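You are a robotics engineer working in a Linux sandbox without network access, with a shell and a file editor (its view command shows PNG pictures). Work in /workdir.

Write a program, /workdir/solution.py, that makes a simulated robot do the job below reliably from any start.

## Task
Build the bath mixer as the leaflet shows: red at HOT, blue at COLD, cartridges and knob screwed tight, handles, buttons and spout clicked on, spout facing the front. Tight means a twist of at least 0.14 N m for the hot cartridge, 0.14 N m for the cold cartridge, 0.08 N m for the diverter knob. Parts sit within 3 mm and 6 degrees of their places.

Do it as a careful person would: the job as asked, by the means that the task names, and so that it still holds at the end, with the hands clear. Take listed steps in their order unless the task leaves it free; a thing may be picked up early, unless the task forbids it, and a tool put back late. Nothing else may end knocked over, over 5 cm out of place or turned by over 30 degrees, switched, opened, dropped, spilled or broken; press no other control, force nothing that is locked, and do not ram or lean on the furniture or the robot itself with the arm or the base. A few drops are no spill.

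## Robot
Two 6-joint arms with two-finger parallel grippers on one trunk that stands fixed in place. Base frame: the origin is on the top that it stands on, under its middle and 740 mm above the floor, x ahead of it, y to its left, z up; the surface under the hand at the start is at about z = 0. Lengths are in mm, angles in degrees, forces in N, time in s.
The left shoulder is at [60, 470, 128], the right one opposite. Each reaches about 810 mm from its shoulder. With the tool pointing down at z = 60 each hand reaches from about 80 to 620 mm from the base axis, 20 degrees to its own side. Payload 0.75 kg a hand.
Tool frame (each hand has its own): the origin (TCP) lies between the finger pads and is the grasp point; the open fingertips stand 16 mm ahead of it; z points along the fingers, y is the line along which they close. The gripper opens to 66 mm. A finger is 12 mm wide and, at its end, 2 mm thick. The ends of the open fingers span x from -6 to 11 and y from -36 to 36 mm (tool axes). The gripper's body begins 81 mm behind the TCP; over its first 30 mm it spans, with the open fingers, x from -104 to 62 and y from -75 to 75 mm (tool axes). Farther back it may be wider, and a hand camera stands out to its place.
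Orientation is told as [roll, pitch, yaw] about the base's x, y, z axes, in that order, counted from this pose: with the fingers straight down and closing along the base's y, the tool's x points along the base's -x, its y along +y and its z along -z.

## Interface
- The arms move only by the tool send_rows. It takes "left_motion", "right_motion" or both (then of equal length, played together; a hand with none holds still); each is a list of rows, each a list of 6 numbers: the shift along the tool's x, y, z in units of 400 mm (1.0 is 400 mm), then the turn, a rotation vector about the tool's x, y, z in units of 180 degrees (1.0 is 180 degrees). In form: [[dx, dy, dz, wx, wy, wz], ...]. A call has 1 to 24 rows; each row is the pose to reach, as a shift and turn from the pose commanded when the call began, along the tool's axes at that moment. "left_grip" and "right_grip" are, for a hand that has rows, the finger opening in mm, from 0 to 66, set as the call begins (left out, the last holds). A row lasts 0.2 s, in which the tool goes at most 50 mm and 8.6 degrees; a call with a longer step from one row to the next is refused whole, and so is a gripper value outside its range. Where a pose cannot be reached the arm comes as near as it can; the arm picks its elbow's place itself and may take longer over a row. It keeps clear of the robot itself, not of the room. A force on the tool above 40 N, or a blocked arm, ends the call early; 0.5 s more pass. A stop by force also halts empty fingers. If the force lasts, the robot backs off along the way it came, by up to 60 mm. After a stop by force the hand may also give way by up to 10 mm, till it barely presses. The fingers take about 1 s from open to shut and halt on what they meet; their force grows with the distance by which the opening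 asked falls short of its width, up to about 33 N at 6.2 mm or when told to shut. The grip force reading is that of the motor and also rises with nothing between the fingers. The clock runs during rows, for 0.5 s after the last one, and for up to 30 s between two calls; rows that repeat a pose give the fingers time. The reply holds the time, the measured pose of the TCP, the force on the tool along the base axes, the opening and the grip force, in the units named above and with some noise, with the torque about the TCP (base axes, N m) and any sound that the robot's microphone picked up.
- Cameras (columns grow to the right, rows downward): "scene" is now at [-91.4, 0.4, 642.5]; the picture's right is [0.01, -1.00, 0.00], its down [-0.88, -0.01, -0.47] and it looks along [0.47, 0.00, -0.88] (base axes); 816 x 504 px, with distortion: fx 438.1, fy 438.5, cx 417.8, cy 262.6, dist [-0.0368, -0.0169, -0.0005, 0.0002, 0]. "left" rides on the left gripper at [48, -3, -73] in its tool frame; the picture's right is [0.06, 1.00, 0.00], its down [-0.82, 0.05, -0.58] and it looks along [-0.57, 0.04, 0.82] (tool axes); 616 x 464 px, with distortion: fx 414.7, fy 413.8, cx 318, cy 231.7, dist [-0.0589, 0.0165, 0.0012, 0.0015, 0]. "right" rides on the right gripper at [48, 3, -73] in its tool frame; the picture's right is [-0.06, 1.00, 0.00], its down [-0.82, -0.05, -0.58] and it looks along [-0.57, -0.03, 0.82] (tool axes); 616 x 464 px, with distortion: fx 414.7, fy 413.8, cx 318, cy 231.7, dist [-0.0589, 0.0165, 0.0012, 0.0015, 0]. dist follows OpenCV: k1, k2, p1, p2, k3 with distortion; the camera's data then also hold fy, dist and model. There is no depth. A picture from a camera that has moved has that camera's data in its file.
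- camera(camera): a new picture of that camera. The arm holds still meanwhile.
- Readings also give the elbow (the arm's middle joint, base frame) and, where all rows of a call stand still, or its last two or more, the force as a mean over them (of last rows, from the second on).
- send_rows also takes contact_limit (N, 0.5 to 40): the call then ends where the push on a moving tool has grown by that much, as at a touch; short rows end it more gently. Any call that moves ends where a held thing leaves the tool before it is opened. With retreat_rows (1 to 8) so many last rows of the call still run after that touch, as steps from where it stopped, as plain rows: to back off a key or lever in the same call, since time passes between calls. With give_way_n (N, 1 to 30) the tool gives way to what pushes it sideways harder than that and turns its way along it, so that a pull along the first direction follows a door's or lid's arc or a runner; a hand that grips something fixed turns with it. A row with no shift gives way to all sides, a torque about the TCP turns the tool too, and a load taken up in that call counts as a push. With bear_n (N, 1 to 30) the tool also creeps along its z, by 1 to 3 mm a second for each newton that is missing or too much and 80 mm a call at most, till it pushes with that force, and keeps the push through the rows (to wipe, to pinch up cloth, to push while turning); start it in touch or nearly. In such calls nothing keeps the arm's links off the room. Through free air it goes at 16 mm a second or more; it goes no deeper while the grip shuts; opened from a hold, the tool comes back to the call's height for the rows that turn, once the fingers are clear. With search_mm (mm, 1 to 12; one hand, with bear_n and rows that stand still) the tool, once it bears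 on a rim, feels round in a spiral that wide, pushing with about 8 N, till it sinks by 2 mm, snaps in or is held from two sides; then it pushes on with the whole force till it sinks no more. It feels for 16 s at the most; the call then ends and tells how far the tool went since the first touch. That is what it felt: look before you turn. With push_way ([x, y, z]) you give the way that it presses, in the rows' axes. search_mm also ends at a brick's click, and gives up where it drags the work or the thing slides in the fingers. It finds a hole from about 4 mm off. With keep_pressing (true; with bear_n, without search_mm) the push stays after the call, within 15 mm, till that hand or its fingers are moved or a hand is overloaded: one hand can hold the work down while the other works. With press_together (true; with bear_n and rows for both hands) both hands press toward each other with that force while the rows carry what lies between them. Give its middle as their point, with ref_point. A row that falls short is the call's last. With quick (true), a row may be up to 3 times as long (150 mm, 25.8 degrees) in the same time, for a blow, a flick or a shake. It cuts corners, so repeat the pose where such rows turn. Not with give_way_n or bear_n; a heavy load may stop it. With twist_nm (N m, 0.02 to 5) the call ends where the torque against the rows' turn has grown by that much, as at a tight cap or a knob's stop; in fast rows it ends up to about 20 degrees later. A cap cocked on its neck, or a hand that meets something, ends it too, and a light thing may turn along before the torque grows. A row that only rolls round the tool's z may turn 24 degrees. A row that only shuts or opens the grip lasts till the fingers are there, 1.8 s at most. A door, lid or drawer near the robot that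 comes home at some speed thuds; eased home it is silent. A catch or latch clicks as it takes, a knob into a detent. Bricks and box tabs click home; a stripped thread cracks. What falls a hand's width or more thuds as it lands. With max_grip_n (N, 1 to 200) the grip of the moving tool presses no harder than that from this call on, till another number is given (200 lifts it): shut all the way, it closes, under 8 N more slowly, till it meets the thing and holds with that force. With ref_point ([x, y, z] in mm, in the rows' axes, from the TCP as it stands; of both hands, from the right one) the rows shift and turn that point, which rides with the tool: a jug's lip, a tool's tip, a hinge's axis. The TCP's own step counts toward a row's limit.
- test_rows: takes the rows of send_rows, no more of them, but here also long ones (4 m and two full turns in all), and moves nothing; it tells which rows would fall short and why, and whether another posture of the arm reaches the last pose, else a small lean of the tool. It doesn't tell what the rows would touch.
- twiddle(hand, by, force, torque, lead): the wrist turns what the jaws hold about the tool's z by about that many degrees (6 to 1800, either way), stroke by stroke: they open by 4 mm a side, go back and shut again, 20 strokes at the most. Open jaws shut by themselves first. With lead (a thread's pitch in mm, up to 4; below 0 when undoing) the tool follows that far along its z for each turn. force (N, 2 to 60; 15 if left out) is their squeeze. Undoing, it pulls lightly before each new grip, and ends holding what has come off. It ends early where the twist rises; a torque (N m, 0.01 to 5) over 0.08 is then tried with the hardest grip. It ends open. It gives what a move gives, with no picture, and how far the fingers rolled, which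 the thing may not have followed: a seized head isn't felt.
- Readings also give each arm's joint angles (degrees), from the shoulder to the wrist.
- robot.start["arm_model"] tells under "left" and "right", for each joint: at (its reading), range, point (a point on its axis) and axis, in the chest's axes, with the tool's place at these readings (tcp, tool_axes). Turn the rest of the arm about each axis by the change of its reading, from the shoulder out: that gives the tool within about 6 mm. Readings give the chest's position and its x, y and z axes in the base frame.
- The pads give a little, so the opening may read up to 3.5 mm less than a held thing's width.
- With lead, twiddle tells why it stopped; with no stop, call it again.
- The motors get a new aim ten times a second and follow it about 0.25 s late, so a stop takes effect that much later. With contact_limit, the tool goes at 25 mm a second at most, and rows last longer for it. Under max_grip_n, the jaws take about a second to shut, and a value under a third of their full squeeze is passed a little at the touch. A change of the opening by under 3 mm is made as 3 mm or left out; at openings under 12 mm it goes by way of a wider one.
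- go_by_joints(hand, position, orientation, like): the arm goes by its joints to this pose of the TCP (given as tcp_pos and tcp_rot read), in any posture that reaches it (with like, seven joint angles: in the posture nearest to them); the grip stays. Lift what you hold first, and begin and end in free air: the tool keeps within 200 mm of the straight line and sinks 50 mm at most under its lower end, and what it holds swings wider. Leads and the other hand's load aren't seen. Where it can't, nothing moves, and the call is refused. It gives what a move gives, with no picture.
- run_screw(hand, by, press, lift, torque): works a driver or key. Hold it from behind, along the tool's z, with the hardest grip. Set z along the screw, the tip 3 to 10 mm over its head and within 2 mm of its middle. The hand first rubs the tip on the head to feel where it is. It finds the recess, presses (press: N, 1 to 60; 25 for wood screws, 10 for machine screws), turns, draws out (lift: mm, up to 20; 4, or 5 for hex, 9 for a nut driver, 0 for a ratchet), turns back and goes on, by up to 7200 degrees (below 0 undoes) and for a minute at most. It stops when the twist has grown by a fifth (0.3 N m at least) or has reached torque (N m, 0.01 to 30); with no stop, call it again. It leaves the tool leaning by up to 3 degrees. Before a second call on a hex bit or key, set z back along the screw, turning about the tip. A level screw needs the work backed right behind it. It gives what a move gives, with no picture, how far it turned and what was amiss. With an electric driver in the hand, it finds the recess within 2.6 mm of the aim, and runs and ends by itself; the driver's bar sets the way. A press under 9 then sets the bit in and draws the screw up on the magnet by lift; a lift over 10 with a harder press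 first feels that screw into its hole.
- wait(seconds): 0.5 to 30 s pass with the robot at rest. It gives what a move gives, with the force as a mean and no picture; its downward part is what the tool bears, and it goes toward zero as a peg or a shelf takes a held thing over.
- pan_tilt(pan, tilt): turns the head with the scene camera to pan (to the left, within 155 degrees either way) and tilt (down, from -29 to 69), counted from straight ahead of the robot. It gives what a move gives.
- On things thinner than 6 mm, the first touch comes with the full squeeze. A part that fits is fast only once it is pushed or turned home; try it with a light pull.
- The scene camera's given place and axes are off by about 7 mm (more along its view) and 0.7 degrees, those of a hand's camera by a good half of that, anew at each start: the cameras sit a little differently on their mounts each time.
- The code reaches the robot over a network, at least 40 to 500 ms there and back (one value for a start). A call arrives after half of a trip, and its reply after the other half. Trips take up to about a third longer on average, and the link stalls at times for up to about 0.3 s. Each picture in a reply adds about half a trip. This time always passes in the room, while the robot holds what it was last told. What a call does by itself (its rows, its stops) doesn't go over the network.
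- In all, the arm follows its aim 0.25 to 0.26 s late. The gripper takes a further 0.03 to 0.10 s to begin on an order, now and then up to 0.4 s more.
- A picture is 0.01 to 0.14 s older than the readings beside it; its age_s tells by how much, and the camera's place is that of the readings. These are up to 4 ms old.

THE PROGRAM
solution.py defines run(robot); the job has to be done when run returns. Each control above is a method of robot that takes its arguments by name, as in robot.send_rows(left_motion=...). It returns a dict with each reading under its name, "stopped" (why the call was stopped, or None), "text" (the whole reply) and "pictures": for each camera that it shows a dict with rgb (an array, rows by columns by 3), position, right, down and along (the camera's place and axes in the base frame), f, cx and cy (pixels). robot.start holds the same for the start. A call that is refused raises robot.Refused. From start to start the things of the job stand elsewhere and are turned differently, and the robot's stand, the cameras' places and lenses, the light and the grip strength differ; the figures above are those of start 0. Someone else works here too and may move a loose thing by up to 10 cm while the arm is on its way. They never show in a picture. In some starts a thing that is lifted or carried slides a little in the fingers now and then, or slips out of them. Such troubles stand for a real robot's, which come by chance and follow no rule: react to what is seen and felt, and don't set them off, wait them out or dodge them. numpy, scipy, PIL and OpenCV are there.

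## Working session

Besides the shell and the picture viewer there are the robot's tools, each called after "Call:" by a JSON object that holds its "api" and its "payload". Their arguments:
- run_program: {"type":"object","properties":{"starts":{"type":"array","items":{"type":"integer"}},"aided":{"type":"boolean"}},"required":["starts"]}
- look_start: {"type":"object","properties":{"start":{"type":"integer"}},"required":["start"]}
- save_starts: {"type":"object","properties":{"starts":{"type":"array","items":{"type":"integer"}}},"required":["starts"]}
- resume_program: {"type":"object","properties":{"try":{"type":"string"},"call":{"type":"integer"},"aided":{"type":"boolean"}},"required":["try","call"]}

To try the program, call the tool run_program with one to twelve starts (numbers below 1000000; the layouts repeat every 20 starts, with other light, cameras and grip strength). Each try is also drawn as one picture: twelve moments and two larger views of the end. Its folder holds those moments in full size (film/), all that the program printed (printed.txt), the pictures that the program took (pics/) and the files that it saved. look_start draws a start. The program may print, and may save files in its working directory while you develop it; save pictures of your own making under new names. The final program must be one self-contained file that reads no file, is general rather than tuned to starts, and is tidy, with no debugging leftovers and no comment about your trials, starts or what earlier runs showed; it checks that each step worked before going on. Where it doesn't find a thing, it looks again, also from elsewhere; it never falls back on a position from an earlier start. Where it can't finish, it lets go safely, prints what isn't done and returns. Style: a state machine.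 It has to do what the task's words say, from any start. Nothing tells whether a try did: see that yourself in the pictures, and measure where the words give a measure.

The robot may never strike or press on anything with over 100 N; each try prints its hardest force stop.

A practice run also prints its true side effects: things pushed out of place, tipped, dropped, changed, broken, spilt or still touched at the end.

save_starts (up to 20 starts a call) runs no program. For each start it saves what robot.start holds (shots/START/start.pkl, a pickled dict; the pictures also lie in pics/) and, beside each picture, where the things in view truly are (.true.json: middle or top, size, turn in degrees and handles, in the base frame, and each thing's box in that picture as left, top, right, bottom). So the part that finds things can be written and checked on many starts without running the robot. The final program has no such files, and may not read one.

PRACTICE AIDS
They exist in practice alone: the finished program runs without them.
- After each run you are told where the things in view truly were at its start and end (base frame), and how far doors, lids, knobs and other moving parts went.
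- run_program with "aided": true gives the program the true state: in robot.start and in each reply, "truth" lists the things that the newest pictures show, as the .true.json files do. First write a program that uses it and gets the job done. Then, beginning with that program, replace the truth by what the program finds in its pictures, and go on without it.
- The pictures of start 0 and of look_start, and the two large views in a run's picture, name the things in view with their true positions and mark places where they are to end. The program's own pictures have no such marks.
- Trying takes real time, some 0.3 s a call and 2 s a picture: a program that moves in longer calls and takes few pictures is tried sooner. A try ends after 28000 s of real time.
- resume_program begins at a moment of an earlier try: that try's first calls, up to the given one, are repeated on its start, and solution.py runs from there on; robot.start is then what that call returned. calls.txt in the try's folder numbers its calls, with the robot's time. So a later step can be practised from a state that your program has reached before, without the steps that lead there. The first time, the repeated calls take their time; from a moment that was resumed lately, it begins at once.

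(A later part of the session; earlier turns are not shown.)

```bash
cd /workdir/dev; wc -l src/*; cat src/70_job*
```

```text
    13 src/00_head.py
   215 src/10_geometry.py
   256 src/20_vision.py
    62 src/30_body.py
   143 src/35_parts.py
    69 src/36_finding.py
   326 src/40_arm.py
   131 src/50_table.py
    34 src/55_steps.py
   223 src/60_planning.py
   599 src/70_job.py
  2071 total
# ---------------------------------------------------------------- the job

class State(Enum):
    SURVEY = auto()         # find the body and the leaflet with the head camera
    CALIBRATE = auto()      # learn each arm's errors from pictures of the body
    SEARCH = auto()         # find the loose things with the head camera
    SCOUT = auto()          # look for a missing part with the hand cameras
    CHOOSE = auto()         # take the next step of the leaflet, a part and a plan for it
    APPROACH = auto()       # go over the part and find it with the hand camera
    GRASP = auto()
    CARRY = auto()
    SET_DOWN = auto()       # stand it on the table for the other arm or another grip
    NEST = auto()           # stand the spout in its block
    INSERT = auto()
    SCREW = auto()
    TIGHTEN = auto()
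    PRESS = auto()          # press it home in the grip
    PUSH = auto()           # press it home with the fingertips
    RELEASE = auto()
    CHECK = auto()          # see that the part is home
    FINISH = auto()
    END = auto()


class Trouble(Exception):
    """Something did not work; the state tells where to go on."""

    def __init__(self, what, state):
        super().__init__(what)
        self.state = state


HEAD_VIEWS = ((0, 58), (25, 55), (-25, 55), (0, 45), (55, 62), (-55, 62), (0, 69))
MOST_TROUBLES = 20          # in one step
RUN_GRIP = 15               # N; in a quick stroke the jaws slip on a part before its thread can come to harm
TIGHT_GRIP = 24             # N
MOST_PUSH = 32              # N
PROBES = np.array([[0, 0, 0], [2.5, 0, 0], [-2.5, 0, 0], [0, 2.2, 0], [0, -2.2, 0], [4.5, 0, 0], [-4.5, 0, 0]])


class Job:
    def __init__(self, robot):
        self.robot = robot
        self.arms = [Arm(robot, "left"), Arm(robot, "right")]
        self.table = Table([arm.chain.shoulder for arm in self.arms])
        self.planner = Planner(self.table, self.arms)
        self.steps = LEAFLET
        self.plan = None
        self.held = None            # the pose of the thing in the hand, in the tool's frame
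        self.fast = False           # this step's part is screwed tight or has clicked
        self.placed = False         # it has been let go on the body and is not checked yet
        self.seat = 0.0             # the height at which the part that is being screwed in should get tight
        self.frictions = []         # the twists of its free strokes
        self.parked = set()
        self.troubles = 0
        self.misses = 0             # how often this step's part has not gone in

    def run(self, state=State.SURVEY):
        while state is not State.END:
            #D state = dev_state(self, state)
            try:
                state = getattr(self, state.name.lower())()
            except (Trouble, self.robot.Refused) as trouble:
                print(f"{self.step.name if self.step else 'end'}: {trouble}")
                self.troubles += 1
                state = getattr(trouble, "state", State.SEARCH)
                if self.troubles > MOST_TROUBLES:
                    state = State.FINISH if self.troubles < MOST_TROUBLES + 4 else State.END
        undone = [step.name for step in self.steps if step not in self.table.mounted]
        print("Not done: " + ", ".join(undone) if undone else "The mixer is built.")

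    @property
    def step(self):
        return next((step for step in self.steps if step not in self.table.mounted), None)

    @property
    def arm(self):
        return self.plan.arm

    @property
    def thing(self):
        return self.plan.thing

    def candidates(self):
        """The loose parts that may do for this step, the likeliest first."""
        step = self.step
        side = self.table.body.R[:, 1] * np.sign(step.at[1])
        things = [thing for thing in self.table.all_of(step.shape) if thing.colour != -step.colour or not step.colour]
        return sorted(things, key=lambda thing: (-abs(thing.colour), -thing.moves, -thing.redness * step.colour,
                                                 -thing.pose.p @ side))

    # ---- getting about

    def travel(self, arm, goal):
        """Takes an arm to a pose, after the other one has made way."""
        for other in self.arms:
            if other is not arm:
                self.park(other)
        self.parked.discard(arm)
        self.go(arm, goal)

    def go(self, arm, goal):
        carrying = self.held is not None and arm is self.arm
        load = self.held(self.thing.shape.hull) if carrying else None
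        solids = self.table.solids() + [solid for other in self.arms if other is not arm for solid in other.solids()]
        legs = route(arm, goal, solids, load)
        if legs is None:
            arm.move(aloft(arm, arm.tool, min(arm.tool.p[2] + 40, 260)))
            raise Trouble("no free way for the arm", State.SEARCH)
        for leg in legs:
            if not arm.follow(leg, 32 if carrying else 44):
                stop = arm.reply["stopped"]
                #D dev_reply(arm)
                self.feel_held()
                raise Trouble(f"the arm was {stop}", State.SEARCH)

    def park(self, arm):
        if arm not in self.parked:
            side = np.sign(arm.chain.shoulder[1])
            self.go(arm, Pose(arm.chain.shoulder + [110, 190 * side, 110], rotation(60 * side * Z) @ DOWN))
            self.parked.add(arm)

    # ---- looking

    def head_views(self):
        """Pictures of the head camera from one direction after another, set right by the body in them."""
        for arm in self.arms:
            self.park(arm)
        for pan, tilt in HEAD_VIEWS:
            self.robot.pan_tilt(pan=pan, tilt=tilt)
            view = View(self.robot.camera(camera="scene")["pictures"]["scene"])
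            view.screens = [solid for arm in self.arms for solid in arm.solids()]
            fit = find_body(view, self.table.assembly_outline)
            #D dev('head', fit.pose.p, fit.pose.yaw, fit.support, fit.count)
            if fit.support > 0.4:
                moved = norm((fit.pose.p - self.table.body.p)[:2]) > 14
                if moved or abs(wrap(fit.pose.yaw - self.table.body.yaw)) > 3:
                    self.table.body = Pose.upright(fit.pose.p * [1, 1, 0], fit.pose.yaw)
                view.pose = view.pose.shifted(self.table.body.p - fit.pose.p)
                yield view

    def sight_body(self, view):
        """The body as a hand's picture shows it, level, and true at the place of this step."""
        body, outline = self.table.body, self.table.assembly_outline
        at = np.array([*self.step.at, self.step.entry])
        for doubt in (1, 3):
            fit = fit_body(view, outline, body, doubt, view.screens)
            fit = refine(view, outline, fit.pose, 3 * doubt, 0.3 * doubt, view.screens, (2,), body)
            #D dev('body', fit.pose(at) - body(at), wrap(fit.pose.yaw - body.yaw), fit.support, fit.count)
            if fit.support > 0.38 and fit.count > 40:
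                seen = Pose.upright(fit.pose(at), fit.pose.yaw) @ Pose(-at)
                self.table.body = Pose(seen.p * [1, 1, 0], seen.R)
                return seen
        self.arm.move(self.arm.tool.shifted(self.clearance() * Z), 10)
        raise Trouble("the body is not where it was", State.SEARCH)

    def clearance(self):
        """How far the hand has to go up for its part to be clear of the place of this step."""
        return 0 if self.held is None else max(self.plan.step.over + HOVER - (self.arm.tool @ self.held).p[2], 0)

    def sight_held(self, margin=0.1):
        """Measures how the thing lies in the hand. Gives the picture."""
        arm, shape = self.arm, self.thing.shape
        self.feel_held()
        view = arm.look()
        pose, view.pose = view.pose, arm.camera(arm.errors)
        screens = [solid.at(arm.tool.inv()) for solid in self.table.assembly()[1:] + [
            block.solids[0] for block in self.table.all_of(*NESTS)] if solid.distance(view.eye[None])[0] > 0]
        kept = judged(view, shape, refine(view, shape.outline, self.held, 0.3, 0.3, screens, (2,)))
        searches = (((-3, 0, 3), (-5, 0, 5), 6), ((-8, -4, 0, 4, 8), range(-24, 25, 8), 10))
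        for slides, pitches, reach in (((0,), (0,), 4),) if shape is SPOUT else searches:
            guesses = [self.held.turned(rotation(pitch * Y), PAD_MIDDLE * Z).shifted(slide * Z)
                       for slide in slides for pitch in pitches]
            slack = ((2, 1, 2), (0.5, 1, 1)) if shape is SPOUT else ((3, 1, 4), (1, 3, 3))
            seen = fit_thing(view, shape, guesses, reach, screens, *slack, level=False, keep=6)
            #D dev('held', seen.pose.p - self.held.p, rotation_vector(seen.pose.R @ self.held.R.T), seen.support, kept.support, seen.score, seen.redness, arm.gap)
            if seen.evidence > max(0.4, kept.evidence + margin):
                self.held, kept = seen.pose, seen
            if kept.support > 0.55:
                break
            margin = 0.15
        self.thing.note_colour(kept.redness)
        view.pose, view.screens = pose, shape.at(arm.tool @ self.held)
        return view

    def sight_target(self):
        """Looks at the held part and at its place. Gives the tool's pose that sets it there."""
        plan = self.plan
        yaw = plan.target.yaw - self.table.body.yaw
        body = self.sight_body(self.sight_held())
        plan.target = body @ Pose.upright([*plan.step.at, plan.step.rest], yaw)
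        return plan.target @ self.held.inv()

    def inspect(self):
        """Looks at the part on the body, if need be from three sides. Gives the body, the part's home and the part."""
        arm, step, thing = self.arm, self.step, self.thing
        for turn in (0, 65, -65):
            over = backed_off(arm, thing, (thing.pose @ self.plan.grip).turned(rotation(turn * Z), thing.pose.p))
            if norm(over.p - arm.tool.p) > 20 or norm(rotation_vector(over.R @ arm.tool.R.T)) > 15:
                if turn and not arm.reaches(over):
                    continue
                self.travel(arm, over)
            view = arm.look()
            view.screens = thing.solids
            body = self.sight_body(view)
            home = Pose.upright(body([*step.at, step.home]), thing.pose.yaw)
            seen = sight_on_body(view, step, home, self.table.assembly())
            if seen:
                break
        return body, home, seen

    # ---- handling

    def feel_held(self):
        """Raises a trouble if the thing has left the hand."""
        if self.held is None:
            return
        if self.arm.reply["stopped"]:
            self.arm.pause()
        if self.arm.gap < self.thing.shape.width - 7:
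            over_place = self.plan.step is self.step and norm((self.arm.tool.p - self.plan.target.p)[:2]) < 20
            self.held, self.table.carried, self.table.spilt = None, [], True
            raise Trouble("the part slipped out of the hand", State.RELEASE if over_place else State.SEARCH)

    def take(self, thing, grip):
        """Goes down on a thing that the hand stands over, and grips it."""
        arm, tool = self.arm, thing.pose @ grip
        arm.settle(backed_off(arm, thing, tool), 2, 6, 2)
        arm.move(tool @ Pose(-4 * Z), 12)
        arm.settle(tool)
        #D dev('at grasp', (tool.inv() @ arm.tool).p)
        miss = norm(arm.tool.p - tool.p)
        if miss < 5:
            arm.shut()
        else:
            arm.barred.append(arm.joints(tool))
        #D dev('grip', arm.gap, arm.reply[arm.side + '_gripper_force'])
        if miss >= 5 or not -6 < arm.gap - thing.shape.width < 5:
            gap = arm.gap
            self.let_go(thing.pose)
            raise Trouble(f"no grip: the hand was {miss:.0f} mm off, the jaws {gap:.0f} mm apart", State.CHOOSE)
        self.held = arm.tool.inv() @ thing.pose
        self.held.p[1] = grip.inv().p[1]
        self.table.drop(thing)
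        self.table.carried = [thing]

    def let_go(self, pose):
        """Leaves the thing at that pose and draws the hand back."""
        arm, thing = self.arm, self.thing
        arm.relax()
        arm.open(thing.shape.width + 14)
        thing.pose, self.held, self.table.carried = pose, None, []
        if thing not in self.table.loose:
            self.table.loose.append(thing)
        arm.move(backed_off(arm, thing, arm.tool), 12)

    def lower(self, tool, touch, most=9.0):
        """Lines the tool up over a pose and lowers it there; at the height touch the part may meet something."""
        self.arm.line_up(tool, touch)
        self.arm.lower(tool, touch, most)
        self.feel_held()

    def press_down(self):
        """Pushes ever harder, till the part clicks or the push is as hard as it may be."""
        arm, axis = self.arm, self.arm.tool
        for push in range(8, 50, 4):
            if self.clicked() or arm.push > (MOST_PUSH if self.step.clicks else 12) or not arm.bear(axis, 1.5, push):
                break
            #D dev('press', push, arm.tool.p - (self.plan.target @ self.plan.grip).p, arm.reply[arm.side + '_wrist_force'], arm.gap, arm.sounds)
        self.fast = self.clicked()

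    def clicked(self):
        return self.step.clicks and self.arm.sounds.rfind("snap") > self.arm.sounds.rfind("pop")

    def turn_target(self, angle):
        """Notes that the part has been screwed in by this angle; of its equal yaws the target keeps the nearest."""
        target, step = self.plan.target, self.step
        sunk = min(angle / 360 * step.pitch, max(target.p[2] - self.seat, 0))
        self.plan.target = target.turned(rotation(wrap(-angle, step.shape.period) * Z), target.p).shifted(-sunk * Z)

    def regrip(self, tool, force):
        """Opens, rolls back about the axis of the tool at this pose to other flats of the part, and grips again."""
        arm, period = self.arm, self.step.shape.period
        roll = arm.q[5] - period * ((arm.q[5] + 165) // period)
        arm.open(self.step.shape.width + 13)
        arm.roll(roll - arm.q[5])
        axis = tool(PAD_MIDDLE * Z)
        tool = arm.actual(np.r_[arm.joints(tool)[:5], roll])
        arm.settle(tool.shifted(axis - tool(PAD_MIDDLE * Z)), 1.2, 2.0, 4)
        arm.shut(force)

    # ---- the states

    def survey(self):
        for view in self.head_views():
            leaflet = find_leaflet(view)
            self.table.leaflet = leaflet_solids(leaflet) if leaflet else []
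            return State.CALIBRATE
        raise Trouble("the mixer body is not in sight", State.SURVEY)

    def calibrate(self):
        body = self.table.body
        for arm in self.arms:
            arm.sightings = []
            out = (body.p - arm.chain.shoulder) * [1, 1, 0]
            radius = min(norm(out) - 70, 460)
            for back, height, turn, doubt in ((0, 200, 0, 5), (120, 170, 15, 2)):
                place = arm.chain.shoulder * [1, 1, 0] + unit(out) * (radius - back) + height * Z
                self.travel(arm, Pose(place, rotation((heading(out) + turn) * Z) @ DOWN))
                fit = fit_body(arm.look(), self.table.assembly_outline, body, doubt)
                #D dev('calibrate', fit.pose.p - body.p, fit.support, fit.count)
                if fit.support < 0.45:
                    raise Trouble("the hand camera does not find the body", State.SURVEY)
                arm.calibrate(fit, body)
        return State.SEARCH

    def search(self):
        if not all(arm.sightings for arm in self.arms):
            return State.SURVEY
        for count, view in enumerate(self.head_views()):
            self.table.confirm(view)
            self.table.survey(view)
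            #D dev_table(self)
            enough = self.held is not None or self.placed or self.candidates()
            if enough and (count >= 2 or not any(self.table.missing(shape) for shape in STOCK)):
                break
        self.feel_held()
        return State.CHOOSE if self.held is not None or self.placed or self.candidates() else State.SCOUT

    def scout(self):
        self.table.refuted = []
        for arm in self.arms:
            out = heading(self.table.body.p - arm.chain.shoulder)
            inward = -np.sign(arm.chain.shoulder[1])
            for turn, radius in ((0, 440), (22, 330), (-22, 440), (-48, 340), (0, 220)):
                bearing = rotation((out + turn * inward) * Z)
                self.travel(arm, Pose(arm.chain.shoulder * [1, 1, 0] + bearing @ [radius, 0, 210], bearing @ DOWN))
                self.table.survey(arm.look(), [self.step.shape])
                #D dev_table(self)
                if self.candidates():
                    return State.CHOOSE
        self.table.spilt = True
        self.troubles += 3
        raise Trouble("the part is not in sight", State.SEARCH)

    def choose(self):
        step = self.step
        if step is None:
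            return State.FINISH
        if self.placed:
            return State.CHECK
        if self.held is not None:
            self.plan_for_held()
            return State.CARRY
        if not self.candidates():
            return State.SEARCH
        self.plan_for(self.candidates()[0])
        return State.APPROACH

    def plan_for(self, thing):
        while plan := self.planner.mounting(self.step, thing):
            tool = thing.pose @ plan.grip
            if plan.arm.clears_body(tool) and plan.arm.clears_body(backed_off(plan.arm, thing, tool)):
                self.plan = plan
                #D dev_plan(self)
                return
        self.forget(thing)
        raise Trouble("no hand can take the part", State.SEARCH)

    def plan_for_held(self):
        arm, thing, step, grip = self.arm, self.thing, self.step, self.held.inv()
        wanted = thing.colour != -step.colour or not step.colour
        plan = self.planner.fitting(arm, thing, grip, step) if wanted and thing.pose.tilt < 20 else None
        plan = plan or self.planner.relay(arm, thing, grip, self.planner.finishes(step, thing, False))
        if plan is None:
            raise Trouble("no place for the part in the hand", State.SEARCH)
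        self.plan = plan
        #D dev_plan(self)

    def forget(self, thing):
        self.table.drop(thing)
        self.table.refuted.append(thing)

    def approach(self):
        arm, thing = self.arm, self.thing
        self.travel(arm, overlook(arm, thing, self.plan.grip))
        arm.open(opening(thing.shape))
        view = arm.look()
        if not self.table.update(view, thing, 22):
            self.table.drop(thing)
            self.table.survey(view, [thing.shape])
            self.table.refuted.append(thing)
            #D dev_table(self)
            raise Trouble("the part is not as it was seen", State.CHOOSE if self.table.missing(thing.shape) == 0 else State.SEARCH)
        if thing not in self.candidates()[:1]:
            return State.CHOOSE
        self.plan_for(thing)
        return State.GRASP if self.arm is arm else State.APPROACH

    def grasp(self):
        arm, thing, grip = self.arm, self.thing, self.plan.grip
        self.travel(arm, backed_off(arm, thing, thing.pose @ grip))
        if not self.table.update(arm.look(), thing, 6):
            raise Trouble("the part is not under the hand", State.APPROACH)
        if thing not in self.candidates():
            return State.CHOOSE
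        lift = self.planner.lift(thing)
        self.take(thing, grip)
        arm.move(arm.tool.shifted(lift * Z), 12)
        self.sight_held(-0.05)
        return State.CARRY

    def carry(self):
        slid = self.plan.grip @ self.held
        if (norm(slid.p) > 3.5 or norm(rotation_vector(slid.R)) > 5
                or self.plan.step is self.step and self.thing.colour == -self.step.colour != 0):
            self.plan_for_held()
        arm, plan = self.arm, self.plan
        step = plan.step
        height = step.over - step.rest + HOVER if step else self.planner.lift(Thing(self.thing.shape, plan.target)) + 7
        self.travel(arm, aloft(arm, plan.target.shifted(height * Z) @ self.held.inv(), 0))
        return State.NEST if step is NESTING else State.INSERT if step else State.SET_DOWN

    def set_down(self):
        target = self.plan.target
        self.sight_held()
        self.lower(target.shifted(-1.5 * Z) @ self.held.inv(), 1.5)
        self.thing.moves += 1
        self.let_go(Pose((self.arm.tool @ self.held).p * [1, 1, 0] + target.p * Z, target.R))
        return State.CHOOSE if self.troubles <= MOST_TROUBLES else State.FINISH

    def nest(self):
        arm, block = self.arm, self.table.all_of(SPOUT_BLOCK)[0]
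        depth, yaw = NESTING.entry - NESTING.rest, self.plan.target.yaw - block.pose.yaw
        # Past the hole, the camera sees it between the fingers.
        arm.move(aloft(arm, arm.tool.shifted(10 * Z + 26 * unit(arm.tool.R[:, 0] * [1, 1, 0])), 0), 12)
        if not self.table.update(self.sight_held(), block, 15, 0.3):
            raise Trouble("the block is not where it was", State.SEARCH)
        target = block.pose @ Pose.upright([*NESTING.at, NESTING.rest], yaw)
        tool = target @ self.held.inv()
        above = tool.shifted((depth + HOVER) * Z)
        arm.settle(above, 1.5, 4, 2)
        self.lower(tool, depth)
        if arm.height(tool) > 8:
            arm.seek(tool)
        if arm.height(tool) > 8:
            arm.relax()
            arm.move(above, 10)
            raise Trouble("the spout does not go into its block", State.NEST)
        self.let_go(target.shifted((NESTING.home - NESTING.rest) * Z))
        return State.CHOOSE

    def insert(self):
        arm, step = self.arm, self.plan.step
        depth, self.fast, arm.sounds = step.entry - step.rest, False, ""
        # Feeling round would tip the long spout in the jaws, so it is set down lightly at one place after another.
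        probing = step.shape is SPOUT
        for _ in range(3):
            tool = self.sight_target()
            above = tool.shifted((step.over + HOVER - step.rest) * Z)
            if norm((above.p - arm.tool.p)[:2]) < 4 and norm(rotation_vector(above.R @ arm.tool.R.T)) < 3:
                break
            if not arm.reaches(above) or not arm.reaches(tool):
                raise Trouble("the place is out of reach in this grip", State.CHOOSE)
            arm.settle(above, 1.5, 4, 2)
        if probing:
            tool = tool.shifted(self.plan.target.R @ PROBES[self.misses % len(PROBES)])
        self.lower(tool, depth, 4.5 if probing else 9)
        for last in (probing, True):
            tool = self.sight_target()
            short = arm.height(tool)
            #D dev('inserted', arm.tool.p - tool.p, arm.sounds)
            if short < 2.6 or self.clicked() or last and short < depth - 8:
                break
            if last:
                self.misses += 1
                arm.relax()
                arm.move(arm.tool.shifted(self.clearance() * Z), 10)
                raise Trouble(f"the part stopped {short:.0f} mm short", State.INSERT)
            arm.seek(tool)
        self.seat = self.plan.target.p[2] - (step.rest - step.home)
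        return State.SCREW if step.twist else State.PRESS if step.clicks else State.RELEASE

    def screw(self):
        """Runs the part down its thread in long strokes, to a little short of its seat."""
        arm, step = self.arm, self.step
        self.frictions = []
        arm.bear(arm.tool, 1, 2)
        arm.shut(RUN_GRIP)
        while (left := (self.plan.target.p[2] - self.seat) / step.pitch * 360 - 30) > 5:
            before = arm.q[5]
            free = arm.roll(min(left, 140 - arm.aim[5]), twist_nm=0.12)
            self.turn_target(arm.q[5] - before)
            #D dev('stroke', left, arm.twist, arm.tool.p - (self.plan.target @ self.plan.grip).p, arm.gap, arm.reply['stopped'] and 'stopped')
            self.feel_held()
            if not free:
                break
            self.frictions.append(arm.twist)
            if arm.aim[5] > 139:
                self.regrip(self.plan.target @ self.plan.grip, RUN_GRIP)
        return State.TIGHTEN

    def tighten(self):
        """Turns on in small steps till the twist, less the wrist's own friction, has twice been what is wanted."""
        arm, step = self.arm, self.step
        wanted = step.twist + float(np.clip(np.median(self.frictions or [0.05]), 0.02, 0.08))
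        self.regrip(self.plan.target @ self.plan.grip, TIGHT_GRIP)
        gap, twists = arm.gap, [0.0]
        while len(twists) < 160 and not self.fast:
            if arm.aim[5] > 160 or abs(arm.gap - gap) > 1.5:
                self.regrip(self.plan.target @ self.plan.grip, TIGHT_GRIP)
                gap = arm.gap
            self.feel_held()
            by = 5 if twists[-1] < 0.6 * wanted else 2.5 if twists[-1] < wanted else 1
            arm.roll(by)
            self.turn_target(by)
            twists.append(arm.twist)
            #D dev('tighten', arm.q[5], arm.twist, wanted, arm.gap, arm.sounds)
            self.fast = twists[-1] > wanted and twists[-2] > wanted - 0.03
        return State.RELEASE

    def press(self):
        self.press_down()
        return State.RELEASE

    def push(self):
        arm, thing = self.arm, self.thing
        gap, height = thing.shape.crown
        arm.open(gap)
        self.lower(thing.pose.shifted((height - thing.shape.tips) * Z) @ self.plan.grip, 0)
        self.press_down()
        return State.RELEASE

    def release(self):
        self.let_go(self.plan.target)
        self.placed = True
        return State.CHECK

    def check(self):
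        arm, step, thing, shape = self.arm, self.step, self.thing, self.step.shape
        body, home, seen = self.inspect()
        self.placed = False
        if step.clicks:
            self.fast = self.fast and self.clicked()
        if seen is None and self.fast:
            seen = Thing(shape, home)
        #D dev('check', seen and seen.pose.p - home.p, seen and wrap(seen.pose.yaw - body.yaw, shape.period or 1), seen and seen.support, seen and seen.score, seen and seen.redness, self.fast)
        if seen is None:
            self.table.drop(thing)
            self.table.spilt = True
            raise Trouble("the part is not on the body", State.SEARCH)
        thing.pose = self.plan.target = seen.pose
        thing.moves += 1
        aside, high = norm((seen.pose.p - home.p)[:2]), seen.pose.p[2] - home.p[2]
        askew = abs(wrap(seen.pose.yaw - body.yaw, shape.period)) if step.clicks and shape.period else 0
        if aside > 2.6 or askew > 5 or high > max(step.entry - step.home - 2, 3):
            raise Trouble(f"the part is {aside:.0f} mm aside, {high:.0f} mm high, {askew:.0f} degrees askew",
                          State.CHOOSE)
        if step.twist and (high > 3 or not self.fast):
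            self.take(thing, self.plan.grip)
            self.fast, self.seat = False, home.p[2] + 2
            raise Trouble("the part is not screwed home", State.SCREW)
        if not self.fast and (step.clicks or high > 2.6):
            raise Trouble("the part is not pressed home", State.PUSH if shape.crown else State.CHOOSE)
        self.table.drop(thing)
        self.table.mounted[step] = Thing(shape, Pose.upright([*step.at, step.home], seen.pose.yaw - body.yaw))
        self.troubles = self.misses = 0
        print(f"{step.name}: mounted")
        return State.CHOOSE

    def finish(self):
        if self.held is not None:
            self.arm.move(self.arm.tool.shifted(self.planner.lift(self.thing) * Z), 10)
            self.plan = Plan(self.arm, self.thing, self.held.inv(), self.thing.pose, 0)     # back where it was
            return State.CARRY
        for arm in self.arms:
            self.park(arm)
        return State.END


def sight_on_body(view, step, home, screens):
    """The part of a step where it has been let go, at its home or above it; None if it is not there."""
    rises = np.arange(0, step.entry - step.home + 3, 3)
    if step.shape is SEAT:
        # A seat at home is too deep to be seen well, but it blackens the bore and leaves the rim bright.
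        top = Pose.upright(home((PORT_TOP - step.home) * Z), heading(home.p - view.eye))
        far_rim = top(corners(24, 13.5, 0, -60)[:9])
        if np.sum(view.match("black", far_rim)) < 2.5:
            return Thing(SEAT, home) if np.sum(view.match("black", top(corners(12, 6, -2)))) > 9 else None
        rises = rises[rises > 14]
    reach, shift = (6, (4, 4, 1)) if step.shape in (COLLAR, SEAT) else (2, (0.7, 0.7, 4))
    turns = np.arange(0, step.shape.period, 10) if step.twist else [0]
    guesses = [home @ Pose.upright(rise * Z, turn) for rise in rises for turn in turns]
    seen = fit_thing(view, step.shape, guesses, reach, screens, shift, keep=5)
    return seen if seen.support > 0.4 else None


def run(robot):
    Job(robot).run()
```

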